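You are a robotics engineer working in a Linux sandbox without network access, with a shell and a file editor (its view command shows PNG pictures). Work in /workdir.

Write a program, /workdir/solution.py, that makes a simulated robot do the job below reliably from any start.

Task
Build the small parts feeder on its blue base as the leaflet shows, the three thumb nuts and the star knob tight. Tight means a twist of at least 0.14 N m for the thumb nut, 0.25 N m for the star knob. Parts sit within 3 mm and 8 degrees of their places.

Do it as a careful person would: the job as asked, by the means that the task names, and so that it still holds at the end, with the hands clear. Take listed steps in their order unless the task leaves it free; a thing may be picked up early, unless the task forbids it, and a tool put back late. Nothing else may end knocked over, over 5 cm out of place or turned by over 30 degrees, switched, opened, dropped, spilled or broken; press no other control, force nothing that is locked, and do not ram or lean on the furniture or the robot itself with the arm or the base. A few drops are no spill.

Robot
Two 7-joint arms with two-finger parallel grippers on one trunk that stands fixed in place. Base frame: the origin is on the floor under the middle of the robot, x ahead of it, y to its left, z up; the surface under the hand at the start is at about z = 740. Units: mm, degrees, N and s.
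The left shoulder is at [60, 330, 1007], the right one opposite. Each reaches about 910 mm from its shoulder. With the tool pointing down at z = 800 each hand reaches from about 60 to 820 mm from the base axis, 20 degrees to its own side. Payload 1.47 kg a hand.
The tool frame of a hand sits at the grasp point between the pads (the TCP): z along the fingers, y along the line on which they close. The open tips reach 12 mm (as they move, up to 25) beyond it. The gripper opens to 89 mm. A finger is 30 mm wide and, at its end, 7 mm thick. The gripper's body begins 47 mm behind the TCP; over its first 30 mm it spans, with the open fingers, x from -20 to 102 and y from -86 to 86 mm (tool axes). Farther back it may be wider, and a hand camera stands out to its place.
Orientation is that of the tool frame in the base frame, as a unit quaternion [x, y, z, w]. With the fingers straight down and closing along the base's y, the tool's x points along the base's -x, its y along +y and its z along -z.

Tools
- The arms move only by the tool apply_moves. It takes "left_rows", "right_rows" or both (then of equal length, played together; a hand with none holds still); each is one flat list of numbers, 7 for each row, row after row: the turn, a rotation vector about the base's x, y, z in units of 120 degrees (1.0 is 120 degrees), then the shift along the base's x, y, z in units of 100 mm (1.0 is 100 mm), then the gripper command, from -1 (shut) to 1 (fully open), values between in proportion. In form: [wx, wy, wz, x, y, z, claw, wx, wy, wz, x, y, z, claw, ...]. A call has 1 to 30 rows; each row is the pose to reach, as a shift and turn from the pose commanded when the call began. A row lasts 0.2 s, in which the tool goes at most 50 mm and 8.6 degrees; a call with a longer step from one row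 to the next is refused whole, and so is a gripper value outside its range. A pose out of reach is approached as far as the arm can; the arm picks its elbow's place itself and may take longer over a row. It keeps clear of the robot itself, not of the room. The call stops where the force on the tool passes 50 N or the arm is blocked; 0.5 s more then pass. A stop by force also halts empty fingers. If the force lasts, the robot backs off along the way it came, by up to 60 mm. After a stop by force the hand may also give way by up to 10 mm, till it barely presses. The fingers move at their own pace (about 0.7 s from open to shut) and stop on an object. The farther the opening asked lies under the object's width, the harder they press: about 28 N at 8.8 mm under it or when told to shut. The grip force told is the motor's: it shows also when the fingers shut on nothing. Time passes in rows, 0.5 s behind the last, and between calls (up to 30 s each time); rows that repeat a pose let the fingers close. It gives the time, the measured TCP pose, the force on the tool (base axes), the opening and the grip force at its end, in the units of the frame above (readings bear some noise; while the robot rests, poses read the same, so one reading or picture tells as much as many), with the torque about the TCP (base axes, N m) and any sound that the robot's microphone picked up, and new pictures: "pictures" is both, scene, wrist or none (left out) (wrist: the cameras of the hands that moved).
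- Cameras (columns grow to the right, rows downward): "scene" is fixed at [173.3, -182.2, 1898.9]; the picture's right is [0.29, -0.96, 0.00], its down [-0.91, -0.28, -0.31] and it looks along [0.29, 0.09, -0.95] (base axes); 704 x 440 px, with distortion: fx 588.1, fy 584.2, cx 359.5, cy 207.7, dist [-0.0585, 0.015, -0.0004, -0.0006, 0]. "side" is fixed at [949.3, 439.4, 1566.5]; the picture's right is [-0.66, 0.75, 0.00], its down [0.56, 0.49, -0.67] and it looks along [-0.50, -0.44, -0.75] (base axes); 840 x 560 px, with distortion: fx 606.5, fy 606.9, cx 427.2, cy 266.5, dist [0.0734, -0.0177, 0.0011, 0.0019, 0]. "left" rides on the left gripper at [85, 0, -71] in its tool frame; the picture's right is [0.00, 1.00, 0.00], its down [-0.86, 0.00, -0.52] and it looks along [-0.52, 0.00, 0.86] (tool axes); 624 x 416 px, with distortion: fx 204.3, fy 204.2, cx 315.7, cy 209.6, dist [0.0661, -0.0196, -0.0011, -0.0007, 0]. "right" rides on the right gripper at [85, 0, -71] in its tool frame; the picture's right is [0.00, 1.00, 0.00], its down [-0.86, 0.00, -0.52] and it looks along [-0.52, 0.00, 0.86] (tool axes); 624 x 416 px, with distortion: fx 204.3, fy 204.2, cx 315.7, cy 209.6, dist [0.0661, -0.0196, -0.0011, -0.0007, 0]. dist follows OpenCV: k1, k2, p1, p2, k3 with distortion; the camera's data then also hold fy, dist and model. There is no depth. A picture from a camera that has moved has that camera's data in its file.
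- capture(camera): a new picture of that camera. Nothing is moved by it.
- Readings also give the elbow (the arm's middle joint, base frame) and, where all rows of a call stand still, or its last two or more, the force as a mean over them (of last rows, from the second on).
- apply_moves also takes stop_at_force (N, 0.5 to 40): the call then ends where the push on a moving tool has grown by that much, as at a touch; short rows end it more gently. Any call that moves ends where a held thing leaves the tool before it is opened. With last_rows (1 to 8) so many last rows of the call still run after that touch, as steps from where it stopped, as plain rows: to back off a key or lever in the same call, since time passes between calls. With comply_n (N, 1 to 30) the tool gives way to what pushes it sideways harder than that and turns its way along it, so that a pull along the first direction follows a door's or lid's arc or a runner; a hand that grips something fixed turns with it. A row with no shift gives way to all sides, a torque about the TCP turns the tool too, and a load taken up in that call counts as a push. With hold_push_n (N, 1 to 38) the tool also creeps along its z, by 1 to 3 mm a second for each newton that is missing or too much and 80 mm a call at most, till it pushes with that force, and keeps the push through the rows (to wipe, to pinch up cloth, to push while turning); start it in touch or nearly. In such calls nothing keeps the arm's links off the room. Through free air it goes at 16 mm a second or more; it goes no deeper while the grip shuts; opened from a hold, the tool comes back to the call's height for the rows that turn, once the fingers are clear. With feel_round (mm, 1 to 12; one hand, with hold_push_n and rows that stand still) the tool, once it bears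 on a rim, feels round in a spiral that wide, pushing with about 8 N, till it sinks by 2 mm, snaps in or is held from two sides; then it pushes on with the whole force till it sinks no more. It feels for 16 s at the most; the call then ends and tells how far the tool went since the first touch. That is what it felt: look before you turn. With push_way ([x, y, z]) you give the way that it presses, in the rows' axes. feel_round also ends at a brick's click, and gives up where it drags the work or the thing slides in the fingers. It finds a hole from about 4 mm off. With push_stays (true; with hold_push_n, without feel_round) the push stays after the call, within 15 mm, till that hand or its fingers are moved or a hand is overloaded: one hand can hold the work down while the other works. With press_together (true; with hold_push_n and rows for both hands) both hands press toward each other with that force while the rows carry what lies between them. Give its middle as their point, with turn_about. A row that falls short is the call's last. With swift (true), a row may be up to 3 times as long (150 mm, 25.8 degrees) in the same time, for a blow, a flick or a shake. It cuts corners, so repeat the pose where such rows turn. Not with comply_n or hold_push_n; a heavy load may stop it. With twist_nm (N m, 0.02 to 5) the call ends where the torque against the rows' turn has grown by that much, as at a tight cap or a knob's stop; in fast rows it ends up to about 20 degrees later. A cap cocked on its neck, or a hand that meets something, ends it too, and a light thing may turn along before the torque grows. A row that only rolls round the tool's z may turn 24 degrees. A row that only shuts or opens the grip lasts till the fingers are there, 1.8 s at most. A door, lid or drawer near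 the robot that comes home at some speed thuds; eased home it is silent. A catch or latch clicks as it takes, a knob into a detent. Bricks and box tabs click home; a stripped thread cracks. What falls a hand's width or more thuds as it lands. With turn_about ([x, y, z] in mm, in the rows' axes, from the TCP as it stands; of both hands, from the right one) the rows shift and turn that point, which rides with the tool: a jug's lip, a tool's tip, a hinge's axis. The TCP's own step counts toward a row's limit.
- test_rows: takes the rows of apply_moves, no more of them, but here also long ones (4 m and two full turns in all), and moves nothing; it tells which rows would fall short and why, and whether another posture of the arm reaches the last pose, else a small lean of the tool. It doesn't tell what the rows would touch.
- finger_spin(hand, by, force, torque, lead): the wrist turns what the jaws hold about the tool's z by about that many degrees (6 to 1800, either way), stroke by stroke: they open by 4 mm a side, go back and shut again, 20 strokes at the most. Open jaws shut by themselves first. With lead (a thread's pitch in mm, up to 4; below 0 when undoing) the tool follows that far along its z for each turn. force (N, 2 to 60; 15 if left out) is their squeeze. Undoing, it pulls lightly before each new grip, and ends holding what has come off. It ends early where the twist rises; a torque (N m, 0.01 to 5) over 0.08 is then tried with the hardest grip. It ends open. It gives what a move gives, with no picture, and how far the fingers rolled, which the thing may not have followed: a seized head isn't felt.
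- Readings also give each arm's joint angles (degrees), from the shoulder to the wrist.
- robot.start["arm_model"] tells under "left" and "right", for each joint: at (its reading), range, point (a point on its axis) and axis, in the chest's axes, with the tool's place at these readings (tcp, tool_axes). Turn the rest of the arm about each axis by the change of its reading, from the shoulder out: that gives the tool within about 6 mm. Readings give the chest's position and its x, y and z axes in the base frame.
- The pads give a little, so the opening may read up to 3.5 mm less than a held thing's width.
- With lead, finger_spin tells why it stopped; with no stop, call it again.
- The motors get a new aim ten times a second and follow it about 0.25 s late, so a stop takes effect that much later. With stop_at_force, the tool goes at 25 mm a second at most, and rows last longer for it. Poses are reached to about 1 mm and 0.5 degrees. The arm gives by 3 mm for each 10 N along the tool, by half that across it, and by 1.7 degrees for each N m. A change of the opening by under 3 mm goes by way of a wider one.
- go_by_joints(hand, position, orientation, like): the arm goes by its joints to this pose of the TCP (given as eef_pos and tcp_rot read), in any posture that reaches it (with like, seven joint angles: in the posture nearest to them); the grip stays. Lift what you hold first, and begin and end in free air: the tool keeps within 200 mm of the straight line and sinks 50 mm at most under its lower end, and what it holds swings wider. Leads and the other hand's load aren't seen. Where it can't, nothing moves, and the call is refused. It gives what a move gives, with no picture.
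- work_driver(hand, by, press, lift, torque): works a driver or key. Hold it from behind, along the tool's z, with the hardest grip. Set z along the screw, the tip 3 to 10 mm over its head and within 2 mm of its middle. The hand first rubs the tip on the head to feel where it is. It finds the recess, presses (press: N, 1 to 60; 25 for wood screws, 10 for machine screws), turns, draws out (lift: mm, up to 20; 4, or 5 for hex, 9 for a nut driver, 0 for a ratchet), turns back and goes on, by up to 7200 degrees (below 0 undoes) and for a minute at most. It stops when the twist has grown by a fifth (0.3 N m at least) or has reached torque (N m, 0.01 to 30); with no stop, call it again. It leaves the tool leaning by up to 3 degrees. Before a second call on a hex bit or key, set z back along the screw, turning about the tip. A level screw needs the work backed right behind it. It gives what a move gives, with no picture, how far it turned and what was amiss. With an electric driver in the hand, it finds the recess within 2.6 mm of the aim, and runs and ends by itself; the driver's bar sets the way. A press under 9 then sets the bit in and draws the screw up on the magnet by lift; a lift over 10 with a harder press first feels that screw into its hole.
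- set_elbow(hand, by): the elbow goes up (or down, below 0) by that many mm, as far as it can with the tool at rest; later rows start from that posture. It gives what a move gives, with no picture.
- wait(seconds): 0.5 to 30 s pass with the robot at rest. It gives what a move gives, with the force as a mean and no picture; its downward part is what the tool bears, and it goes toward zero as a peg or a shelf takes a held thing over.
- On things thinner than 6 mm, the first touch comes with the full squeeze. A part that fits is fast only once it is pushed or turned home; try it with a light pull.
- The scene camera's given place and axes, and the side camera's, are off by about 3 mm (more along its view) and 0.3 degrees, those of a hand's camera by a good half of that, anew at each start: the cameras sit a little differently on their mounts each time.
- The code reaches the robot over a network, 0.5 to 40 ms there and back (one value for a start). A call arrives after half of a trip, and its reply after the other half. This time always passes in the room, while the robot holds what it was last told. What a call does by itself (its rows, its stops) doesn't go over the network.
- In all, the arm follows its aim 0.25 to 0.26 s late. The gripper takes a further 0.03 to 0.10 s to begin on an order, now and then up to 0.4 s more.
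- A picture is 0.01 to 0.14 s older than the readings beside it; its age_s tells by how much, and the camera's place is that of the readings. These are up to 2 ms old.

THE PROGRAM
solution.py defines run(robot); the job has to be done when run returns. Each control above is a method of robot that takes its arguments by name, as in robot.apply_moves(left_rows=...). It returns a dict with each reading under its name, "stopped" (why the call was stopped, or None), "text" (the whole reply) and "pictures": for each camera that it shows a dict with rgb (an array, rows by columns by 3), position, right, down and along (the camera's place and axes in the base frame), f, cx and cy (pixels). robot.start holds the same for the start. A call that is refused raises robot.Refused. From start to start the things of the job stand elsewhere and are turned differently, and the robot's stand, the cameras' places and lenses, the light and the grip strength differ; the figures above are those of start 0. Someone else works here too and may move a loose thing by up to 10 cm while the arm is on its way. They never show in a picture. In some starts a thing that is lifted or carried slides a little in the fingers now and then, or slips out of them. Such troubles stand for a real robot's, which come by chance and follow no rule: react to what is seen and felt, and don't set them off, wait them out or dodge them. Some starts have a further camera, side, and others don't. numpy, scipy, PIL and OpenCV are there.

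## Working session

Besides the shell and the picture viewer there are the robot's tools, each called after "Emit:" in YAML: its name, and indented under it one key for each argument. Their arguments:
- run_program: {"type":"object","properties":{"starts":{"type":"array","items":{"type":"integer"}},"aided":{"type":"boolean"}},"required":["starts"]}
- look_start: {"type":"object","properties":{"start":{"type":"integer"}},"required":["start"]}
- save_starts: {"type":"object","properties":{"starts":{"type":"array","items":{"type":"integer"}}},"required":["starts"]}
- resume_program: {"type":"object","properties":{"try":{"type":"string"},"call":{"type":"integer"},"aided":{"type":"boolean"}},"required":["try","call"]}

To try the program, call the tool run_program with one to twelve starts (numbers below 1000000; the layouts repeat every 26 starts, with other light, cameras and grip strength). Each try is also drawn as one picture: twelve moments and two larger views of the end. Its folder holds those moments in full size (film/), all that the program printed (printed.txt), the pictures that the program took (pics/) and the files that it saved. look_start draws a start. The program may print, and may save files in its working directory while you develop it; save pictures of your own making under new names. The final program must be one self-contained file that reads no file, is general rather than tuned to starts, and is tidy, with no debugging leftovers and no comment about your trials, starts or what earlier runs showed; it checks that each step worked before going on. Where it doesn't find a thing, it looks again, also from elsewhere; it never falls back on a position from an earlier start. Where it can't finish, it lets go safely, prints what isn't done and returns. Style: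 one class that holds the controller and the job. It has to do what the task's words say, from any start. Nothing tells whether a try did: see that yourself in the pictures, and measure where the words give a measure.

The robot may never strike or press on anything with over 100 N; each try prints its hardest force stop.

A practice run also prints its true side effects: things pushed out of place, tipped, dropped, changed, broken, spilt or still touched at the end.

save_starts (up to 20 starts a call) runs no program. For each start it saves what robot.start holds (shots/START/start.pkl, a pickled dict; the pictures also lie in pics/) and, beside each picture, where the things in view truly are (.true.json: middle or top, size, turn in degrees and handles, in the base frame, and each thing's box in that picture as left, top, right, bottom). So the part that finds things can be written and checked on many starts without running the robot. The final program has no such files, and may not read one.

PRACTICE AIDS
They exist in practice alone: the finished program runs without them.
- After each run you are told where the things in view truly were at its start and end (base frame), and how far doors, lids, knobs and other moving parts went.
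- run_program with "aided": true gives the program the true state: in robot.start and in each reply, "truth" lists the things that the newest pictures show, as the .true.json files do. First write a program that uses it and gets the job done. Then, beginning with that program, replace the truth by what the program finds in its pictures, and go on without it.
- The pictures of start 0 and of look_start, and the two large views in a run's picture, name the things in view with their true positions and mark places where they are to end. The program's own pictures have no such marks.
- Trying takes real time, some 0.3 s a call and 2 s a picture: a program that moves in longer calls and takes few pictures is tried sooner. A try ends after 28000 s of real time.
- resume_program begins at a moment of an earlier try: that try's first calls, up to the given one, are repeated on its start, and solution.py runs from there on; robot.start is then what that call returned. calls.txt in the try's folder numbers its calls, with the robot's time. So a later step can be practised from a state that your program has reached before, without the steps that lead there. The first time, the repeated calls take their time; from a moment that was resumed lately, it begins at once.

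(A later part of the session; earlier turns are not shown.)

Emit:
run_program:
  starts: [27,28,35,36,41,44,45,46]
  aided: true

```text
start 27: the program ran to its end; ended at 1379 s after 876 calls; force stops 0; side effects: none; picture: runs/018_start27/film.png
truly, at the start (base frame, mm): feeder base middle [492.0, -161.0, 757.0], turned 87.0 degrees; magnet coil middle [475.0, 150.0, 773.0], turned 131.0 degrees; spring pack middle [517.0, -35.0, 784.0], turned 32.0 degrees; spring pack middle [430.0, 57.0, 784.0], turned 137.0 degrees; spring pack middle [309.0, -40.0, 792.0], turned 131.0 degrees; drive plate middle [411.0, 306.0, 777.0], turned 136.0 degrees; drive cover middle [676.0, 271.0, 784.0], turned 130.0 degrees; small feeder bowl middle [468.0, -536.0, 762.0], turned -3.0 degrees; centre cone middle [588.0, 42.0, 749.0], turned -104.0 degrees; clamp washer middle [342.0, -305.0, 758.0], turned -90.0 degrees; track wiper middle [637.0, -347.0, 757.0], turned 33.0 degrees; air jet middle [636.0, -420.0, 757.0], turned -41.0 degrees; light gate middle [634.0, -97.0, 757.0], turned -117.0 degrees; thumb nut middle [298.0, -365.0, 747.0], turned 31.0 degrees; thumb nut middle [509.0, -404.0, 747.0], turned -106.0 degrees; thumb nut middle [382.0, 131.0, 747.0], turned 179.0 degrees
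truly, at the end (base frame, mm): feeder base middle [492.0, -161.0, 757.0], turned 87.0 degrees; magnet coil middle [488.0, -161.0, 797.0], turned 88.0 degrees; spring pack middle [434.0, -158.0, 808.0], turned 86.0 degrees; spring pack middle [512.0, -209.0, 808.0], turned -154.0 degrees; drive plate middle [488.0, -160.0, 871.0], turned 87.0 degrees; drive cover middle [599.0, -17.0, 789.0], turned 94.0 degrees; small feeder bowl middle [468.0, -536.0, 762.0], turned -3.0 degrees; centre cone middle [588.0, 46.0, 749.0], turned -103.0 degrees; clamp washer middle [342.0, -305.0, 758.0], turned -90.0 degrees; track wiper middle [637.0, -347.0, 757.0], turned 33.0 degrees; air jet middle [636.0, -420.0, 757.0], turned -41.0 degrees; light gate middle [667.0, -287.0, 749.0], turned 125.0 degrees; thumb nut middle [435.0, -151.0, 848.0], turned 92.0 degrees; thumb nut middle [507.0, -212.0, 848.0], turned -123.0 degrees; thumb nut middle [523.0, -119.0, 848.0], turned 110.0 degrees; star knob middle [498.0, 39.0, 755.0], turned -63.0 degrees
Stopped: the centre cone is not to be found. Not done: drive cover, feeder bowl, centre cone, clamp washer, star knob, light gate, air jet, track wiper.
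t 1378.8 cpu 356 MB 347

start 28: the program ran to its end; ended at 2500 s after 1516 calls; force stops 0; side effects: none; picture: runs/018_start28/film.png
truly, at the start (base frame, mm): feeder base middle [457.0, -80.0, 757.0], turned -90.0 degrees; magnet coil middle [482.0, 193.0, 773.0], turned -67.0 degrees; spring pack middle [322.0, -83.0, 792.0], turned 81.0 degrees; spring pack middle [259.0, -36.0, 792.0], turned -110.0 degrees; spring pack middle [373.0, -386.0, 784.0], turned -16.0 degrees; drive plate middle [341.0, 263.0, 777.0], turned -5.0 degrees; drive cover middle [617.0, 283.0, 784.0], turned 93.0 degrees; small feeder bowl middle [577.0, -474.0, 762.0], turned -58.0 degrees; centre cone middle [459.0, 74.0, 749.0], turned 114.0 degrees; clamp washer middle [292.0, -255.0, 758.0], turned -90.0 degrees; track wiper middle [325.0, -169.0, 765.0], turned 131.0 degrees; air jet middle [237.0, -250.0, 757.0], turned -165.0 degrees; light gate middle [579.0, 27.0, 757.0], turned -101.0 degrees; thumb nut middle [227.0, -189.0, 748.0], turned -120.0 degrees; thumb nut middle [596.0, -153.0, 747.0], turned 10.0 degrees; thumb nut middle [293.0, -333.0, 747.0], turned -18.0 degrees
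truly, at the end (base frame, mm): feeder base middle [457.0, -80.0, 757.0], turned -90.0 degrees; drive plate middle [460.0, -81.0, 871.0], turned -90.0 degrees; drive cover middle [461.0, -79.0, 808.0], turned 33.0 degrees; small feeder bowl middle [455.0, -85.0, 890.0], turned -86.0 degrees; centre cone middle [460.0, -81.0, 881.0], turned 41.0 degrees; clamp washer middle [460.0, -81.0, 891.0], turned -91.0 degrees; track wiper middle [325.0, -169.0, 765.0], turned 131.0 degrees; air jet middle [237.0, -250.0, 757.0], turned -165.0 degrees; light gate middle [579.0, 27.0, 757.0], turned -101.0 degrees; thumb nut middle [427.0, -123.0, 848.0], turned -137.0 degrees; thumb nut middle [439.0, -30.0, 848.0], turned -76.0 degrees; star knob middle [460.0, -81.0, 910.0], turned 103.0 degrees; leaflet middle [778.0, -68.0, 873.0], turned -86.0 degrees
^^^^^^^^^^^^^^^^^^^^^^^^^^^^^^^^^^^^^
  File "solution.py", line 2027, in f
    if CUR['b'].reading['t'] > LIMIT or os.path.exists('/workdir/STOP'): raise KeyError('dev limit')
                                                                         ^^^^^^^^^^^^^^^^^^^^^^^^^^^
KeyError: 'dev limit'

t 2500.4 cpu 536 MB 367

start 35: the program ran to its end; ended at 2482 s after 1559 calls; force stops 0; side effects: none; picture: runs/018_start35/film.png
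truly, at the start (base frame, mm): feeder base middle [465.0, -72.0, 757.0], turned -89.0 degrees; magnet coil middle [370.0, 148.0, 773.0], turned 91.0 degrees; spring pack middle [594.0, 61.0, 784.0], turned -16.0 degrees; spring pack middle [465.0, 147.0, 784.0], turned 143.0 degrees; spring pack middle [254.0, -32.0, 792.0], turned -104.0 degrees; drive plate middle [329.0, 309.0, 777.0], turned -113.0 degrees; drive cover middle [652.0, 262.0, 784.0], turned -147.0 degrees; small feeder bowl middle [522.0, -447.0, 762.0], turned -124.0 degrees; centre cone middle [469.0, 71.0, 749.0], turned -110.0 degrees; clamp washer middle [292.0, -255.0, 758.0], turned -90.0 degrees; track wiper middle [300.0, -369.0, 757.0], turned -59.0 degrees; air jet middle [455.0, -220.0, 765.0], turned -81.0 degrees; light gate middle [597.0, -125.0, 757.0], turned 54.0 degrees; thumb nut middle [241.0, 137.0, 747.0], turned 20.0 degrees; thumb nut middle [586.0, -72.0, 747.0], turned 79.0 degrees; thumb nut middle [355.0, -76.0, 748.0], turned -134.0 degrees
truly, at the end (base frame, mm): feeder base middle [465.0, -72.0, 757.0], turned -89.0 degrees; drive plate middle [469.0, -72.0, 871.0], turned -89.0 degrees; drive cover middle [468.0, -71.0, 808.0], turned 171.0 degrees; small feeder bowl middle [464.0, -76.0, 890.0], turned -89.0 degrees; centre cone middle [469.0, -72.0, 881.0], turned -96.0 degrees; clamp washer middle [469.0, -72.0, 891.0], turned -73.0 degrees; track wiper middle [468.0, 14.0, 909.0], turned 90.0 degrees; air jet middle [398.0, -24.0, 909.0], turned 145.0 degrees; light gate middle [402.0, -120.0, 909.0], turned -145.0 degrees; thumb nut middle [437.0, -116.0, 848.0], turned -53.0 degrees; star knob middle [469.0, -72.0, 908.0], turned 94.0 degrees
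t 2481.9 cpu 614 MB 370

start 36: the program ran to its end; ended at 2490 s after 1415 calls; force stops 0; side effects: none; picture: runs/018_start36/film.png
truly, at the start (base frame, mm): feeder base middle [471.0, -81.0, 757.0], turned -89.0 degrees; magnet coil middle [433.0, 144.0, 773.0], turned 169.0 degrees; spring pack middle [230.0, -130.0, 784.0], turned 132.0 degrees; spring pack middle [431.0, -215.0, 792.0], turned 152.0 degrees; spring pack middle [605.0, -40.0, 784.0], turned 51.0 degrees; drive plate middle [306.0, 209.0, 777.0], turned -170.0 degrees; drive cover middle [527.0, 350.0, 784.0], turned 109.0 degrees; small feeder bowl middle [552.0, -465.0, 762.0], turned 8.0 degrees; centre cone middle [516.0, 88.0, 749.0], turned -15.0 degrees; clamp washer middle [292.0, -255.0, 758.0], turned -90.0 degrees; track wiper middle [249.0, -397.0, 757.0], turned 100.0 degrees; air jet middle [341.0, -230.0, 755.0], turned 61.0 degrees; light gate middle [381.0, -489.0, 757.0], turned 135.0 degrees; thumb nut middle [230.0, -308.0, 748.0], turned -11.0 degrees; thumb nut middle [391.0, 79.0, 747.0], turned -97.0 degrees; thumb nut middle [345.0, -113.0, 747.0], turned 149.0 degrees
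truly, at the end (base frame, mm): feeder base middle [471.0, -81.0, 757.0], turned -89.0 degrees; magnet coil middle [474.0, -80.0, 797.0], turned 91.0 degrees; spring pack middle [447.0, -34.0, 808.0], turned 31.0 degrees; spring pack middle [448.0, -128.0, 808.0], turned 150.0 degrees; spring pack middle [528.0, -80.0, 808.0], turned -89.0 degrees; drive plate middle [475.0, -80.0, 871.0], turned 151.0 degrees; drive cover middle [473.0, -81.0, 808.0], turned 42.0 degrees; small feeder bowl middle [552.0, -465.0, 762.0], turned 8.0 degrees; centre cone middle [414.0, 181.0, 749.0], turned -124.0 degrees; clamp washer middle [292.0, -255.0, 758.0], turned -90.0 degrees; track wiper middle [249.0, -397.0, 757.0], turned 100.0 degrees; air jet middle [341.0, -230.0, 755.0], turned 61.0 degrees; light gate middle [381.0, -489.0, 757.0], turned 135.0 degrees; thumb nut middle [453.0, -31.0, 848.0], turned -173.0 degrees; thumb nut middle [528.0, -86.0, 848.0], turned 31.0 degrees; thumb nut middle [443.0, -124.0, 848.0], turned -82.0 degrees
Stopped: the drive cover would not go in. Not done: drive cover, feeder bowl, centre cone, clamp washer, star knob, light gate, air jet, track wiper.
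t 2489.8 cpu 935 MB 358

start 41: the program ran to its end; ended at 2082 s after 1260 calls; force stops 0; side effects: none; picture: runs/018_start41/film.png
truly, at the start (base frame, mm): feeder base middle [456.0, -130.0, 757.0], turned -90.0 degrees; magnet coil middle [587.0, -209.0, 773.0], turned -89.0 degrees; spring pack middle [589.0, -68.0, 784.0], turned 134.0 degrees; spring pack middle [256.0, 74.0, 792.0], turned -65.0 degrees; spring pack middle [374.0, -261.0, 759.0], turned -138.0 degrees; drive plate middle [330.0, 250.0, 777.0], turned 136.0 degrees; drive cover middle [573.0, 222.0, 784.0], turned -79.0 degrees; small feeder bowl middle [448.0, -541.0, 762.0], turned -142.0 degrees; centre cone middle [472.0, 41.0, 749.0], turned -168.0 degrees; clamp washer middle [292.0, -305.0, 758.0], turned -90.0 degrees; track wiper middle [230.0, -217.0, 757.0], turned -57.0 degrees; air jet middle [349.0, -308.0, 753.0], turned -93.0 degrees; light gate middle [431.0, -309.0, 765.0], turned 28.0 degrees; thumb nut middle [371.0, 0.0, 747.0], turned -115.0 degrees; thumb nut middle [541.0, 61.0, 747.0], turned 18.0 degrees; thumb nut middle [330.0, -171.0, 755.0], turned 7.0 degrees
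truly, at the end (base frame, mm): feeder base middle [457.0, -130.0, 757.0], turned -90.0 degrees; magnet coil middle [460.0, -130.0, 797.0], turned -90.0 degrees; spring pack middle [514.0, -130.0, 808.0], turned -90.0 degrees; spring pack middle [433.0, -83.0, 808.0], turned 29.0 degrees; spring pack middle [433.0, -177.0, 808.0], turned 149.0 degrees; drive plate middle [460.0, -130.0, 871.0], turned 151.0 degrees; drive cover middle [459.0, -130.0, 808.0], turned -135.0 degrees; small feeder bowl middle [455.0, -134.0, 890.0], turned -89.0 degrees; centre cone middle [461.0, -130.0, 881.0], turned -165.0 degrees; clamp washer middle [405.0, -243.0, 741.0], turned 14.0 degrees; track wiper middle [230.0, -217.0, 757.0], turned -57.0 degrees; air jet middle [349.0, -308.0, 753.0], turned -93.0 degrees; light gate middle [417.0, -314.0, 761.0], turned 22.0 degrees; thumb nut middle [427.0, -173.0, 848.0], turned 90.0 degrees; thumb nut middle [439.0, -80.0, 848.0], turned -43.0 degrees; thumb nut middle [514.0, -137.0, 848.0], turned -40.0 degrees
Stopped: the clamp washer would not go in. Not done: clamp washer, star knob, light gate, air jet, track wiper.
t 2082.0 cpu 596 MB 359

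start 44: the program ran to its end; ended at 2072 s after 1137 calls; force stops 0; side effects: none; picture: runs/018_start44/film.png
truly, at the start (base frame, mm): feeder base middle [457.0, -80.0, 757.0], turned -90.0 degrees; magnet coil middle [511.0, 49.0, 773.0], turned 180.0 degrees; spring pack middle [367.0, 64.0, 784.0], turned 150.0 degrees; spring pack middle [323.0, -159.0, 792.0], turned 103.0 degrees; spring pack middle [345.0, 190.0, 751.0], turned 116.0 degrees; drive plate middle [351.0, 339.0, 777.0], turned 11.0 degrees; drive cover middle [642.0, 304.0, 784.0], turned -134.0 degrees; small feeder bowl middle [476.0, -460.0, 762.0], turned 44.0 degrees; centre cone middle [438.0, 73.0, 749.0], turned 163.0 degrees; clamp washer middle [292.0, -255.0, 758.0], turned -90.0 degrees; track wiper middle [608.0, -161.0, 757.0], turned 10.0 degrees; air jet middle [463.0, -187.0, 757.0], turned -91.0 degrees; light gate middle [381.0, -253.0, 765.0], turned -90.0 degrees; thumb nut middle [219.0, -114.0, 747.0], turned -177.0 degrees; thumb nut middle [308.0, -100.0, 755.0], turned -124.0 degrees; thumb nut middle [515.0, -254.0, 755.0], turned -13.0 degrees
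truly, at the end (base frame, mm): feeder base middle [457.0, -80.0, 757.0], turned -90.0 degrees; magnet coil middle [460.0, -80.0, 797.0], turned 90.0 degrees; spring pack middle [433.0, -33.0, 808.0], turned 29.0 degrees; spring pack middle [514.0, -80.0, 808.0], turned -91.0 degrees; spring pack middle [433.0, -126.0, 808.0], turned 149.0 degrees; drive plate middle [461.0, -80.0, 871.0], turned -90.0 degrees; drive cover middle [459.0, -80.0, 808.0], turned -176.0 degrees; small feeder bowl middle [476.0, -460.0, 762.0], turned 44.0 degrees; centre cone middle [438.0, 73.0, 749.0], turned 163.0 degrees; clamp washer middle [292.0, -255.0, 758.0], turned -90.0 degrees; track wiper middle [608.0, -161.0, 757.0], turned 10.0 degrees; air jet middle [463.0, -187.0, 757.0], turned -91.0 degrees; light gate middle [381.0, -253.0, 765.0], turned -90.0 degrees; thumb nut middle [439.0, -30.0, 848.0], turned -170.0 degrees; thumb nut middle [427.0, -123.0, 848.0], turned 134.0 degrees; thumb nut middle [514.0, -87.0, 848.0], turned -11.0 degrees
Stopped: the drive cover would not go in. Not done: drive cover, feeder bowl, centre cone, clamp washer, star knob, light gate, air jet, track wiper.
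t 2072.0 cpu 851 MB 367

start 45: the program ran to its end; ended at 1106 s after 752 calls; force stops 0; side effects: none; picture: runs/018_start45/film.png
truly, at the start (base frame, mm): feeder base middle [665.0, -97.0, 757.0], turned -102.0 degrees; magnet coil middle [806.0, 50.0, 773.0], turned 94.0 degrees; spring pack middle [478.0, 180.0, 784.0], turned -61.0 degrees; spring pack middle [669.0, 108.0, 784.0], turned -96.0 degrees; spring pack middle [633.0, 43.0, 784.0], turned -118.0 degrees; drive plate middle [516.0, 301.0, 777.0], turned -79.0 degrees; drive cover middle [737.0, 334.0, 784.0], turned 67.0 degrees; small feeder bowl middle [597.0, -469.0, 762.0], turned 134.0 degrees; centre cone middle [875.0, 100.0, 749.0], turned 11.0 degrees; clamp washer middle [492.0, -255.0, 758.0], turned -90.0 degrees; track wiper middle [785.0, -269.0, 765.0], turned 160.0 degrees; air jet middle [805.0, -235.0, 757.0], turned -6.0 degrees; light gate middle [629.0, -252.0, 765.0], turned -39.0 degrees; thumb nut middle [492.0, -147.0, 755.0], turned 54.0 degrees; thumb nut middle [491.0, -70.0, 755.0], turned 0.0 degrees; thumb nut middle [577.0, -241.0, 755.0], turned 154.0 degrees
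truly, at the end (base frame, mm): feeder base middle [665.0, -97.0, 757.0], turned -102.0 degrees; magnet coil middle [668.0, -98.0, 797.0], turned 78.0 degrees; spring pack middle [634.0, -135.0, 809.0], turned 138.0 degrees; spring pack middle [658.0, -45.0, 810.0], turned 18.0 degrees; spring pack middle [724.0, -110.0, 809.0], turned -102.0 degrees; drive plate middle [675.0, -96.0, 873.0], turned -106.0 degrees; drive cover middle [737.0, 334.0, 784.0], turned 67.0 degrees; small feeder bowl middle [597.0, -469.0, 762.0], turned 134.0 degrees; centre cone middle [875.0, 100.0, 749.0], turned 11.0 degrees; clamp washer middle [492.0, -255.0, 758.0], turned -90.0 degrees; track wiper middle [785.0, -269.0, 765.0], turned 160.0 degrees; air jet middle [805.0, -235.0, 757.0], turned -6.0 degrees; light gate middle [629.0, -252.0, 765.0], turned -39.0 degrees; thumb nut middle [587.0, 16.0, 747.0], turned 143.0 degrees; thumb nut middle [491.0, -70.0, 755.0], turned 0.0 degrees; thumb nut middle [676.0, -345.0, 747.0], turned -60.0 degrees
Stopped: the thumb nut would not go in. Not done: thumb nut, thumb nut, thumb nut, drive cover, feeder bowl, centre cone, clamp washer, star knob, light gate, air jet, track wiper.
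t 1105.8 cpu 356 MB 340

start 46: the program ran to its end; ended at 1864 s after 1010 calls; force stops 0; side effects: none; picture: runs/018_start46/film.png
truly, at the start (base frame, mm): feeder base middle [501.0, -99.0, 757.0], turned -90.0 degrees; magnet coil middle [586.0, 32.0, 773.0], turned -155.0 degrees; spring pack middle [345.0, 133.0, 756.0], turned 89.0 degrees; spring pack middle [277.0, -127.0, 784.0], turned -115.0 degrees; spring pack middle [307.0, -11.0, 792.0], turned -49.0 degrees; drive plate middle [409.0, 223.0, 778.0], turned -73.0 degrees; drive cover middle [640.0, 248.0, 784.0], turned 62.0 degrees; small feeder bowl middle [675.0, -481.0, 762.0], turned -178.0 degrees; centre cone middle [512.0, 36.0, 749.0], turned -98.0 degrees; clamp washer middle [342.0, -305.0, 758.0], turned -90.0 degrees; track wiper middle [533.0, -287.0, 765.0], turned 144.0 degrees; air jet middle [479.0, -486.0, 757.0], turned -15.0 degrees; light gate middle [666.0, -170.0, 757.0], turned 143.0 degrees; thumb nut middle [292.0, -283.0, 747.0], turned -129.0 degrees; thumb nut middle [639.0, -71.0, 747.0], turned -82.0 degrees; thumb nut middle [424.0, -265.0, 755.0], turned 128.0 degrees
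truly, at the end (base frame, mm): feeder base middle [501.0, -99.0, 757.0], turned -90.0 degrees; magnet coil middle [505.0, -99.0, 797.0], turned -90.0 degrees; spring pack middle [558.0, -99.0, 808.0], turned -91.0 degrees; spring pack middle [478.0, -52.0, 808.0], turned 29.0 degrees; drive plate middle [505.0, -99.0, 871.0], turned -90.0 degrees; drive cover middle [505.0, -98.0, 808.0], turned -3.0 degrees; small feeder bowl middle [675.0, -481.0, 762.0], turned -178.0 degrees; centre cone middle [508.0, 77.0, 749.0], turned -76.0 degrees; clamp washer middle [342.0, -305.0, 758.0], turned -90.0 degrees; track wiper middle [533.0, -287.0, 765.0], turned 144.0 degrees; air jet middle [479.0, -486.0, 757.0], turned -15.0 degrees; light gate middle [666.0, -170.0, 757.0], turned 143.0 degrees; thumb nut middle [472.0, -142.0, 848.0], turned -130.0 degrees; thumb nut middle [558.0, -106.0, 848.0], turned -124.0 degrees; thumb nut middle [483.0, -49.0, 848.0], turned 126.0 degrees; star knob middle [435.0, 81.0, 755.0], turned 42.0 degrees
Stopped: the drive cover would not go in. Not done: drive cover, feeder bowl, centre cone, clamp washer, star knob, light gate, air jet, track wiper.
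t 1864.2 cpu 742 MB 364
```

```bash
cd /workdir && cat tv.py && for s in 27 28 35 36 41 44 45 46; do echo "== $s"; grep -E "INJECT| lose |====" runs/018_start$s/trace.txt | awk '{t=$1; if($3=="INJECT") printf "%s INJ(%s %s) ",t,$5,$6; else if($3=="lose") {split($5,a,"["); printf "lose(%s) ",a[1]} else if ($5!=last || 1) {printf "%s ",substr($5,1,4)}; } END{print ""}' | cut -c1-900; done
```

```text
# tv.py RUN [from [to]] [-x regex to drop] : compact trace
import sys,re
a=sys.argv[1:];drop=None
if '-x' in a: i=a.index('-x');drop=a[i+1];a=a[:i]
lo,hi=(list(map(float,a[1:]))+[0,1e9][len(a)-1:])[:2]
prev=None
for l in open(f'/workdir/runs/{a[0]}/trace.txt'):
    try: t=float(l.split()[0])
    except Exception: continue
    if not lo<=t<=hi or drop and re.search(drop,l): continue
    l=l.rstrip()
    for x,y in ((' stop_at_force=',' s'),('hold_push_n=','push'),(r'stopped +\d+ : +changed by as much','STOP'),(r'\(\d+\.\ds\)',''),('apply_',''),('the twist at the wrist rose to the torque asked for','TORQUE'),('it turns too hard, or the strokes slip, at about','SLIP'),('fingers rolled:','roll'),(r'-0\.(?=[ \]])','0'),(r'\.(?=[ \]])',''),(' +',' '),(r'\[ ','['),(', ',' '),('spring pack','spring'),('thumb nut','nut'),('feeder bowl','bowl'),('centre cone','cone'),('drive ',''),('magnet ',''),(r'^ ?(\d+)\.\d',r'\1')): l=re.sub(x,y,l)
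    if ' plan ' in l:
        key=l.split('take')[0].split(' ',2)[2][:22]
        if key==prev: continue
        prev=key
    print(l[:200])
== 27
coil 215.6 INJ(pack 0.53) lose(pack) coil pack 305.4 INJ(pack 0.5) lose(pack) coil pack pack pack coil pack pack pack 515.0 INJ(plate 0.25) lose(plate) coil pack pack pack plat nut nut nut 1127.8 INJ(cover 0.63) lose(cover) 
== 28
145.2 INJ(coil 1.11) lose(coil) coil coil pack pack pack coil pack pack pack plat nut 630.5 INJ(nut 1.14) lose(nut) nut nut cove 1354.8 INJ(bowl 0.68) lose(bowl) bowl cone wash 2108.8 INJ(knob 1.09) lose(knob) 
== 35
coil pack 229.4 INJ(pack 0.44) lose(pack) coil pack pack pack coil pack pack pack plat nut 654.4 INJ(nut 0.47) lose(nut) 895.2 INJ(nut 0.57) lose(nut) nut 1270.4 INJ(cone 0.6) lose(cone) nut cove 1589.5 INJ(bowl 0.26) lose(bowl) bowl cone wash 1783.9 INJ(knob 0.37) lose(knob) knob gate jet wipe 
== 36
coil pack 234.2 INJ(pack 0.27) lose(pack) coil pack pack pack coil pack pack pack plat 615.3 INJ(nut 0.33) lose(nut) 687.1 INJ(nut 0.24) lose(nut) nut nut nut 2029.6 INJ(cover 1.09) lose(cover) 
== 41
lose(coil) coil coil pack pack 447.9 INJ(pack 1.03) lose(pack) coil pack pack pack coil pack pack pack 612.9 INJ(plate 0.55) lose(plate) coil pack pack pack plat nut 944.6 INJ(nut 1.17) lose(nut) nut nut 1513.7 INJ(cover 0.16) lose(cover) lose(cover) cove lose(bowl) 1705.1 INJ(bowl 0.59) lose(bowl) bowl cone 1888.9 INJ(washer 0.32) lose(washer) 
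== 44
157.9 INJ(coil 0.48) lose(coil) coil coil pack pack lose(pack) pack coil pack pack pack 488.1 INJ(plate 0.33) lose(plate) coil pack pack pack plat nut lose(nut) 821.0 INJ(nut 0.78) lose(nut) nut 1246.6 INJ(nut 1.08) lose(nut) nut 1602.6 INJ(cover 1.02) lose(cover) 
== 45
lose(coil) lose(coil) coil pack pack pack coil pack pack pack 492.5 INJ(plate 0.89) lose(plate) plat 
== 46
coil 191.4 INJ(pack 1.14) lose(pack) coil pack pack pack coil pack pack pack 643.5 INJ(plate 0.73) lose(plate) coil pack pack pack plat nut nut nut 1396.7 INJ(cover 1.16) lose(cover) 
```

```bash
cd /workdir; python3 tv.py 018_start44 1595 1760 | cut -c1-190; echo; python3 tv.py 018_start46 1390 1480 | cut -c1-190; echo;  python3 tv.py 018_start36 2025 2110 | cut -c1-190
```

```text
1598 #1012 pick cover True o4.1 g26.1 F[-0.7 -0.1 -3.1] held d[1.3 1.2 1.8] t0/1 
1602 #1013 INJECT cover 1.02
1606 #1015 lose cover[460.9 -79.8 761.5 y-59.4 t0.1] 
1628 #1030 inspect cover right 3v q1.84[458.8 -80.2 763.8 y-55.6 t0.1] truth d[-0.2 -0.2 -0.3] y-176.0 t0 
1628 #1030 plan cover REST None 
1667 #1040 inspect cover right 3v q1.68[459.0 -79.8 764.0 y-55.6 t0.2] truth d[0 0 -0.1] y-176.0 t0 
1707 #1050 inspect cover right 3v q1.80[459.5 -79.8 764.2 y12.2 t0.1] truth d[0.5 0.2 0.1] y-176.0 t0 
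1748 #1060 inspect cover right 3v q1.83[458.9 -80.0 763.8 y12.2 t0.1] truth d[-0.2 -0.1 -0.3] y-176.0 t0 

1392 #882 pick cover True o3.2 g25.5 F[0.2 -0.8 -3.1] held d[0.2 -2.1 2 ] t0/1 
1396 #883 INJECT cover 1.16
1399 #885 lose cover[504.1 -99.4 762.4 y-60.5 t0.0] 
1419 #899 inspect cover right 3v q1.63[504.4 -98.1 764.0 y-66.3 t0.1] truth d[-0.6 -0.1 -0.1] y-3.0 t0 
1419 #899 plan cover REST None 
1458 #909 inspect cover right 3v q2.21[504.6 -98.1 764.1 y-70.3 t0.1] truth d[-0.5 -0.1 0 ] y-3.0 t0 

2029 #1280 pick cover True o3.2 g25.6 F[0.4 0.5 -3.7] held d[1.1 1 1.7] t0/1 
2029 #1280 INJECT cover 1.09
2037 #1282 lose cover[474.4 -81.7 761.7 y-89.7 t0.1] 
2060 #1298 inspect cover right 3v q1.89[472.8 -80.7 763.9 y-72.2 t0.1] truth d[-0.1 0.3 -0.2] y42.0 t0 
2060 #1298 plan cover REST None 
2100 #1309 inspect cover right 3v q1.86[473.4 -80.7 764.0 y0.5 t0.0] truth d[0.3 0.3 -0.1] y42.0 t0 
```

```bash
cd /workdir && python3 tv.py 018_start27 1120 1400 | cut -c1-200; echo; python3 tv.py 018_start41 1880 2100 | cut -c1-200 | head -40
```

```text
1127 #715 pick cover True o3.4 g22.9 F[0.3 -0.2 -3.6] held d[1.5 -0.2 2.2] t0/1 
1127 #715 INJECT cover 0.63
1133 #717 lose cover[599.6 -42.6 759.2 y-31.8 t0.4] 
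1146 #729 inspect cover left 3v q1.26[598.4 -14.1 744.9 y-53.9 t3.5] truth d[-0.2 0.3 -0.2] y94.0 t4 
1146 #729 gone cone 
1146 #729 audit cone 
1164 #738 inspect cone left 3v q0.08LOST[587.5 42.6 740.1 y-31.6 t0.2] truth d[-0.5 -3.4 0.1] y-103.0 t0 
1164 #738 gone light gate 
1164 #738 audit light gate cone 
1164 #738 spot cone q0.60[658.7 67.9 839.4 y-9.8 t90.3]; q0.57[709.4 62.8 780.2 y-93.9 t90.0]; q0.27[708.9 1.4 880.7 y-104.0 t90.0]; q0.12[719.4 -92.1 849.5 y-7.1 t145.0]; q0.03[739.4 -34.6 810.7 y-12
1184 #747 inspect cone left 3v q-1.19LOST[658.7 67.9 839.4 y-9.8 t90.3] truth d[71.2 30.9 90.4] y-103.0 t0 
1198 #757 inspect cone left 3v q-0.30LOST[709.4 62.8 780.2 y-93.9 t90.0] truth d[121.8 25.8 31.1] y-103.0 t0 
1228 #785 spot cone q0.46[532.5 -178.1 853.3 y179.4 t180.0]; q0.25[473.7 -121.1 853.4 y-176.2 t180.0]; q0.24[711.8 -142.9 774.5 y167.2 t43.1]; q0.24[707.2 -312.2 766.1 y39.9 t145.0]; q0.16[760.1 67.3 
1262 #798 inspect cone right 3v q0.02LOST[532.5 -178.1 853.3 y179.4 t180.0] truth d[-55.5 -224.1 95.3] y-103.0 t0 
1290 #826 spot cone q0.27[756.2 -343.7 871.9 y-2.4 t90.0]; q0.25[710.8 -312.4 766.0 y154.7 t41.8]; q0.06[764.6 58.2 844.2 y-65.9 t90.0]; q0.01[725.6 -19.7 802.4 y17.0 t90.0]; q-0.01[536.3 -171.2 851.5
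1330 #854 spot cone q0.57[535.0 -177.2 854.6 y-108.9 t145.0]; q0.40[685.7 -200.3 775.1 y3.5 t90.0]; q0.30[703.2 -310.3 780.0 y14.8 t180.0]; q0.27[452.1 -186.2 831.8 y-0.6 t145.0]; q0.16[758.5 72.5 810
1358 #864 inspect cone right 3v q-0.26LOST[535.0 -177.2 854.6 y-108.9 t145.0] truth d[-49.1 -219.8 98.2] y-103.0 t0 
1375 #874 inspect cone right 3v q0.10LOST[685.7 -200.3 775.1 y3.5 t90.0] truth d[106.7 -245.6 26.1] y-103.0 t0 
1378 #875 END

1887 #1142 pick clamp washer True o28.2 g21.0 F[-0.1 0.3 0.1] held d[0.3 0 -0.5] t0/1 
1888 #1143 INJECT clamp washer 0.32
1889 #1145 [377.7 -242.9 977.8] F [-0.2 -0.2 0.4] o 42.0 heard: thud held d[-34.3 4.3 186.2] t0/91
1890 #1145 lose clamp washer[377.6 -242.8 739.7 y1.3 t0.4] 
1912 #1160 inspect clamp washer right 3v q0.06LOST[377.6 -242.8 739.7 y1.3 t0.4] truth d[-27.3 0.3 0.2] y14.0 t0 
1912 #1160 audit clamp washer 
1912 #1160 spot clamp washer q1.42[404.7 -242.4 740.0 y20.8 t0.0]; q0.11[452.3 -218.6 839.2 y-4.0 t0.0] 
1926 #1169 inspect clamp washer right 3v q1.38[404.6 -242.4 740.0 y-46.0 t0.0] truth d[-0.4 0.7 0.5] y14.0 t0 
1926 #1169 plan clamp washer REST None 
1941 #1178 inspect clamp washer right 3v q1.18[404.4 -242.5 740.0 y-13.2 t0.0] truth d[-0.6 0.5 0.5] y14.0 t0 
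1957 #1187 inspect clamp washer right 3v q1.30[404.7 -242.4 740.0 y-9.0 t0.0] truth d[-0.3 0.7 0.5] y14.0 t0 
1972 #1196 inspect clamp washer right 3v q1.29[404.4 -242.4 740.0 y2.7 t0.0] truth d[-0.6 0.6 0.5] y14.0 t0 
1987 #1205 inspect clamp washer right 3v q1.33[404.4 -242.4 740.0 y2.7 t0.0] truth d[-0.6 0.6 0.5] y14.0 t0 
2002 #1214 inspect clamp washer right 3v q1.30[404.6 -242.4 740.0 y0.5 t0.0] truth d[-0.4 0.7 0.5] y14.0 t0 
2017 #1223 inspect clamp washer right 3v q1.36[404.5 -242.5 740.0 y0.5 t0.0] truth d[-0.5 0.6 0.5] y14.0 t0 
2033 #1232 inspect clamp washer right 3v q1.28[404.6 -242.5 740.0 y2.3 t0.0] truth d[-0.4 0.6 0.5] y14.0 t0 
2047 #1241 inspect clamp washer right 3v q1.34[404.4 -242.5 740.0 y2.3 t0.0] truth d[-0.6 0.5 0.5] y14.0 t0 
2063 #1250 inspect clamp washer right 3v q1.30[404.5 -242.4 740.0 y-5.6 t0.0] truth d[-0.5 0.6 0.5] y14.0 t0 
2076 #1259 inspect clamp washer right 3v q1.33[404.4 -242.4 740.0 y-16.2 t0.0] truth d[-0.5 0.7 0.5] y14.0 t0 
2082 #1260 END
```

```bash
cd /workdir && grep -l click runs/01[458]*/trace.txt | head -3; python3 tv.py 018_start45 485 800 -x "spot|hold_push|twist" | cut -c1-180 | head -70
```

```text
492 #343 pick plate True o41.5 g25.6 F[0.2 0.4 -4.6] held d[0.3 0.1 -0.1] t0/0 
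492 #343 INJECT plate 0.89
497 #345 lose plate[672.9 -81.3 833.1 y20.1 t0.3] 
517 #359 inspect plate right 3v q1.78[676.9 -79.1 851.8 y15.0 t13.7] truth d[0.1 0.4 0 ] y-104.0 t14 
517 #359 plan plate REST None 
517 #359 plan plate FIT right c2.2 w41.5 take[670.1 -84.6 887.7 y45.8 t166.3] o56 leave[668.0 -97.3 871.0 y47.6 t179.9] o56 goal[668.1 -97.4 834.0 y17.6 t0.1] 
555 #368 inspect plate right 3v q1.87[677.1 -79.4 852.0 y14.9 t13.8] truth d[0.2 0 0.1] y-104.0 t14 
575 #381 pick plate True o41.4 g25.8 F[-0.7 0.4 -4.8] held d[-0.5 0 0.4] t14/14 
577 #384 sight [-0.2 -0.1 0.1 0.3 0.1 -0.1] o41.4 held d[-0.3 -0.3 -0.1] t0/0 
580 #388 sight [0 0 -0.1 -0.1 0 0 ] o41.4 held d[-0.4 -0.2 0.8] t0/0 
581 #390 s3 [668.2 -97.4 872.7] F [0.2 -1.0 -3.1] o 41.4 STOP held d[-0.3 0.2 -0.1] t0/0
587 #392 insert True at[0.5 0.3 0.7 -0.2 0 -0.2] held d[-0.5 0.1 0.9] t0/0 
597 #402 seated plate True q1.74 off[0.5 0 0.1 -0.2 -0.1 -0.1] truth d[-0.4 -0.5 0.3] y-103.0 t0 ==== 
597 #402 plan nut REST right c7.5 w19 take[577.2 -241.3 779.3 y124.5 t180.0] o33 leave[676.1 -343.9 771.8 y-90.0 t180.0] o33 goal[676.1 -343.9 740.5 y0.0 t0.0] 
611 #411 inspect nut right 3v q1.91[577.3 -241.1 748.0 y-56.0 t0.0] truth d[0.4 0 0.4] y154.0 t0 
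628 #421 pick nut True o19.3 g26.1 F[-0.5 -0.3 0.1] held d[-0.4 0.8 -0.6] t0/0 
633 #424 sight [-1.2 -0.2 -0.1 0 -0.1 0 ] o19.3 held d[0.6 1.3 0 ] t0/0 
642 #431 set_down True 
642 #431 plan nut REST left c7.7 w19 take[492.4 -146.5 779.3 y-166.4 t180.0] o33 leave[586.1 16.1 771.8 y180.0 t180.0] o33 goal[586.1 16.1 740.5 y0.0 t0.0] 
660 #442 inspect nut left 3v q1.79[492.5 -146.4 748.0 y13.6 t0.0] truth d[0.5 0.7 0.4] y54.0 t0 
675 #452 pick nut True o19.1 g25.5 F[-0.3 0.3 -1.1] held d[0.5 0 0.3] t0/1 
677 #455 sight [0 -0.1 0 0 0.2 0 ] o19.1 held d[0.8 0.2 -0.3] t0/1 
686 #462 set_down True 
686 #462 plan nut REST left c6.6 w19 take[586.0 16.1 771.6 y-179.9 t179.9] o33 leave[586.1 16.1 771.8 y180.0 t180.0] o33 goal[586.1 16.1 740.5 y0.0 t0.0] 
701 #471 inspect nut left 3v q1.83[585.8 15.9 740.0 y56.3 t0.0] truth d[-0.3 0 0.4] y40.0 t0 
718 #483 pick nut True o19.1 g26.0 F[-0.8 0.0 -0.3] held d[-0.3 -0.2 0.2] t0/0 
720 #486 sight [-1 -0.1 0 0 0.3 0 ] o19.1 held d[-1.2 0.7 -0.1] t0/0 
729 #493 set_down True 
744 #502 inspect nut left 3v q1.60[587.3 15.6 740.0 y96.7 t0.0] truth d[0.2 -0.4 0.4] y44.0 t0 
762 #511 pick nut True o19.1 g25.2 F[-0.2 0.3 -0.7] held d[-0.1 -0.3 0.3] t0/0 
765 #514 sight [-0.8 -0.1 0 0 0.3 0 ] o19.1 held d[-0.8 0.3 0.3] t0/0 
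774 #521 set_down True 
787 #530 inspect nut left 3v q1.55[586.0 16.1 740.0 y-3.2 t0.0] truth d[0 0.2 0.4] y-48.0 t0 
```

```bash
cd /workdir && python3 tv.py 018_start36 610 2030 -x "spot|hold_push|twist|sight|free_roll|STOP" | cut -c1-150 | head -90
```

```text
615 #444 pick nut True o19.0 g27.6 F[-0.2 0.8 -0.9] held d[-0.7 0 0 ] t0/0 
615 #444 INJECT nut 0.33
616 #446 [464.9 3.3 936.3] F [0.7 0.1 0.1] o 33.3 heard: thud held d[74.3 39.1 158.4] t0/126
618 #446 lose nut[465.3 2.9 767.0 y16.6 t0.5] 
634 #458 inspect nut left 3v q-0.85LOST[465.3 2.9 767.0 y16.6 t0.5] truth d[89.3 38.1 26.4] y164.0 t180 
634 #458 audit nut 
654 #470 inspect nut left 3v q1.43[376.4 -34.6 754.8 y-26.4 t180.0] truth d[0.4 0.4 -0.6] y164.0 t180 
654 #470 plan nut FIT left c2.8 w19 take[425.6 172.0 771.0 y0.1 t179.9] o33 leave[528.3 -84.9 872.3 y-28.6 t180.0] o33 goal[528.3 -84.9 841.0 y151.4 t
671 #479 inspect nut left 3v q1.51[425.2 171.9 740.0 y-177.0 t0.0] truth d[0.2 -0.1 0.4] y150.0 t0 
687 #491 pick nut True o19.2 g27.9 F[-0.5 -0.7 -0.1] held d[0.3 -0.5 -0.3] t0/0 
687 #491 INJECT nut 0.24
688 #493 [483.0 93.7 904.7] F [0.2 0.1 0.3] o 33.3 heard: thud held d[-14.2 -32.2 126.7] t0/86
689 #493 lose nut[482.8 93.9 744.3 y179.5 t0.5] 
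703 #505 inspect nut left 3v q0.99[483.4 110.3 743.8 y-167.1 t43.0] truth d[-1.6 -1.7 -0.8] y81.0 t43 
703 #505 plan nut REST left c32.4 w19 take[365.5 -35.3 767.1 y-176.4 t180.0] o33 leave[415.1 181.1 767.4 y-180.0 t105.0] o33 goal[406.1 181.1 753.6 y-
724 #514 inspect nut left 3v q1.64[376.1 -35.1 754.8 y-18.7 t180.0] truth d[0 -0.1 -0.6] y164.0 t180 
748 #526 pick nut True o19.4 g27.8 F[-0.1 -1.3 0.3] held d[-0.5 -0.5 0.3] t180/180 
756 #534 s3 [415.0 181.4 771.9] F [-0.5 -0.1 -0.2] o 19.4 STOP held d[0.5 -0.6 -0.1] t105/105
761 #537 set_down True 
761 #537 plan nut REST None 
761 #537 plan nut REST right c11.9 w19 take[382.3 181.5 771.2 y-180.0 t164.9] o33 leave[392.6 181.1 766.3 y-0.0 t105.0] o33 goal[406.1 181.1 741.9 y0.
783 #548 inspect nut right 3v q1.10[409.3 182.6 749.5 y-179.3 t90.0] truth d[-0.1 0.6 -0.5] y90.0 t90 
797 #557 pick nut True o19.3 g27.7 F[0.0 0.1 -1.1] held d[0.4 0.3 -0.4] t90/90 
797 #557 REFUSED go_by_joints it found no way there; nothing moved
799 #558 REFUSED go_by_joints it found no way there; nothing moved
801 #559 REFUSED go_by_joints it found no way there; nothing moved
803 #560 travel FAILED [392.5 181.1 1004.9 y-0.0 t105.0] 
803 #560 set_down False 
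814 #571 set_down True 
814 #571 plan nut REST None 
814 #571 plan nut REST right c11.6 w19 take[389.7 183.0 768.6 y-179.4 t179.6] o33 leave[394.4 97.8 766.3 y-30.0 t105.0] o33 goal[406.1 91.1 741.9 y150
830 #580 inspect nut right 3v q1.52[409.1 184.2 749.5 y1.7 t90.0] truth d[-0.3 0 -0.5] y90.0 t90 
847 #590 pick nut True o19.3 g27.5 F[-0.2 -0.5 -0.4] held d[0 0.1 0.2] t90/90 
847 #590 REFUSED go_by_joints it found no way there; nothing moved
862 #597 s4 [394.6 98.0 780.2] F [0.7 -0.8 1.8] o 19.3 STOP held d[-0.2 0.3 -0.8] t15/15
864 #599 s3 [394.5 98.5 779.0] F [0.0 -1.5 2.6] o 19.3 STOP held d[-0.4 0 -0.2] t16/16
869 #602 set_down True 
869 #602 plan nut REST None 
869 #602 plan nut FIT right c2.5 w19 take[413.3 87.8 783.8 y-29.5 t164.1] o33 leave[528.3 -84.9 872.3 y-28.6 t180.0] o33 goal[528.3 -84.9 841.0 y151.4
869 #602 REFUSED go_by_joints it found no way there; nothing moved
877 #603 travel FAILED [385.9 108.9 903.0 y-39.5 t180.0] 
877 #603 REFUSED go_by_joints it found no way there; nothing moved
878 #604 travel FAILED [361.9 91.7 903.0 y-39.5 t180.0] 
891 #614 inspect nut right 3v q-0.88LOST[405.9 92.0 753.7 y150.5 t15.9] truth d[23.6 -10 12.8] y-21.0 t180 
891 #614 audit nut 
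912 #625 inspect nut left 3v q1.80[383.7 101.3 754.8 y-168.8 t180.0] truth d[-0.3 0.4 -0.6] y-21.0 t180 
912 #625 plan nut REST right c31.7 w19 take[384.9 95.5 767.1 y-78.8 t180.0] o33 leave[400.9 80.0 763.5 y-60.0 t105.0] o33 goal[406.1 71.1 754.5 y-150.
937 #637 pick nut True o19.3 g28.4 F[0.4 -0.3 -1.0] held d[-0.2 0.4 -0.9] t180/180 
945 #645 s3 [400.9 79.9 771.9] F [0.1 -0.6 -0.3] o 19.3 STOP held d[-0.5 0 -0.3] t105/105
949 #648 set_down True 
949 #648 plan nut REST right c4.8 w19 take[412.8 59.3 779.0 y120.0 t165.1] o33 leave[413.9 66.6 769.3 y150.0 t180.0] o33 goal[406.1 71.1 750.0 y-120.0
976 #659 inspect nut right 3v q0.31LOST[405.9 71.1 762.7 y-150.0 t104.9] truth d[6.5 -10 10.7] y30.0 t90 
976 #659 audit nut 
1008 #670 inspect nut left 3v q1.26[399.2 82.1 749.5 y120.2 t90.0] truth d[-0.1 0.7 -0.5] y30.0 t90 
1008 #670 plan nut REST left c5.8 w19 take[403.8 74.3 768.8 y120.2 t180.0] o33 leave[398.3 75.5 769.3 y-29.8 t180.0] o33 goal[406.1 71.1 750.0 y129.7 
1029 #680 pick nut True o19.2 g27.9 F[-0.2 -0.7 0.8] held d[-0.9 0.8 -0.4] t90/90 
1044 #690 set_down True 
1044 #690 plan nut REST right c11.5 w19 take[388.8 79.8 768.7 y150.2 t180.0] o33 leave[399.3 82.7 766.3 y-60.0 t105.0] o33 goal[406.1 71.1 741.9 y120.
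1059 #700 inspect nut right 3v q1.24[404.9 67.8 749.5 y145.8 t90.0] truth d[-0.2 1 -0.5] y-120.0 t90 
1076 #713 pick nut True o19.2 g28.2 F[0.0 0.3 -0.3] held d[0.2 -0.2 -0.5] t90/90 
1077 #714 REFUSED go_by_joints it found no way there; nothing moved
1079 #715 REFUSED go_by_joints it found no way there; nothing moved
1081 #716 REFUSED go_by_joints it found no way there; nothing moved
1083 #717 travel FAILED [399.5 82.4 886.3 y-60.0 t105.0] 
1083 #717 set_down False 
1094 #728 set_down True 
1107 #737 inspect nut right 3v q1.21[404.6 71.4 749.4 y146.9 t90.0] truth d[0.4 0.5 -0.6] y-124.0 t90 
1123 #747 pick nut True o19.4 g27.8 F[-1.1 0.5 -0.4] held d[-0.4 1 -1 ] t90/90 
1125 #748 REFUSED go_by_joints it found no way there; nothing moved
1127 #749 REFUSED go_by_joints it found no way there; nothing moved
1129 #750 REFUSED go_by_joints it found no way there; nothing moved
1131 #751 travel FAILED [394.1 78.0 885.4 y-30.0 t105.0] 
1131 #751 set_down False 
1137 #759 s3 [387.0 83.0 769.0] F [0.0 -0.3 -0.4] o 19.4 STOP held d[0.7 -0.4 -0.7] t90/90
1143 #762 set_down True 
1157 #771 inspect nut right 3v q1.26[404.0 72.4 749.5 y147.0 t90.0] truth d[-0.1 0.4 -0.5] y-123.0 t90 
1175 #782 pick nut True o19.3 g28.2 F[-0.2 -0.1 -1.3] held d[-0.4 0 -0.9] t90/90 
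1186 #790 s3 [454.7 197.6 771.9] F [0.6 0.6 0.7] o 19.3 STOP held d[-0.2 -0.1 -0.5] t15/15
1191 #793 set_down True 
1191 #793 plan nut REST None 
1191 #793 plan nut FIT right c2.7 w19 take[473.3 186.8 776.6 y-30.0 t164.6] o33 leave[528.3 -84.9 872.3 y-28.6 t180.0] o33 goal[528.3 -84.9 841.0 y151
1209 #803 inspect nut right 3v q1.52[465.8 191.6 740.0 y161.2 t0.0] truth d[-0.3 0.6 0.4] y90.0 t0 
1225 #814 pick nut True o19.4 g27.5 F[-0.1 -0.2 0.1] held d[1.4 -0.1 0 ] t0/0 
1231 #823 s3 [530.3 -86.1 882.8] F [-0.9 -1.2 -0.1] o 19.4 STOP held d[0.2 0.4 -0.2] t0/1
1239 #824 insert True at[0.4 -0.8 6.1 -0.2 0 -0.2] held d[-0.3 0.2 0.5] t0/0 
1331 #861 tighten True 
1343 #871 seated nut True q1.58 off[-0.3 -0.2 0.7 0 0 0 ] truth d[0.5 -0.1 0.4] y30.0 t0 ==== 
1343 #871 plan nut REST None 
1343 #871 plan nut REST left c33.2 w19 take[238.1 -301.2 767.1 y37.6 t180.0] o33 leave[401.5 173.2 767.3 y60.0 t105.0] o33 goal[406.1 181.1 753.5 y-21
1358 #873 REFUSED go_by_joints it found no way there; nothing moved
```

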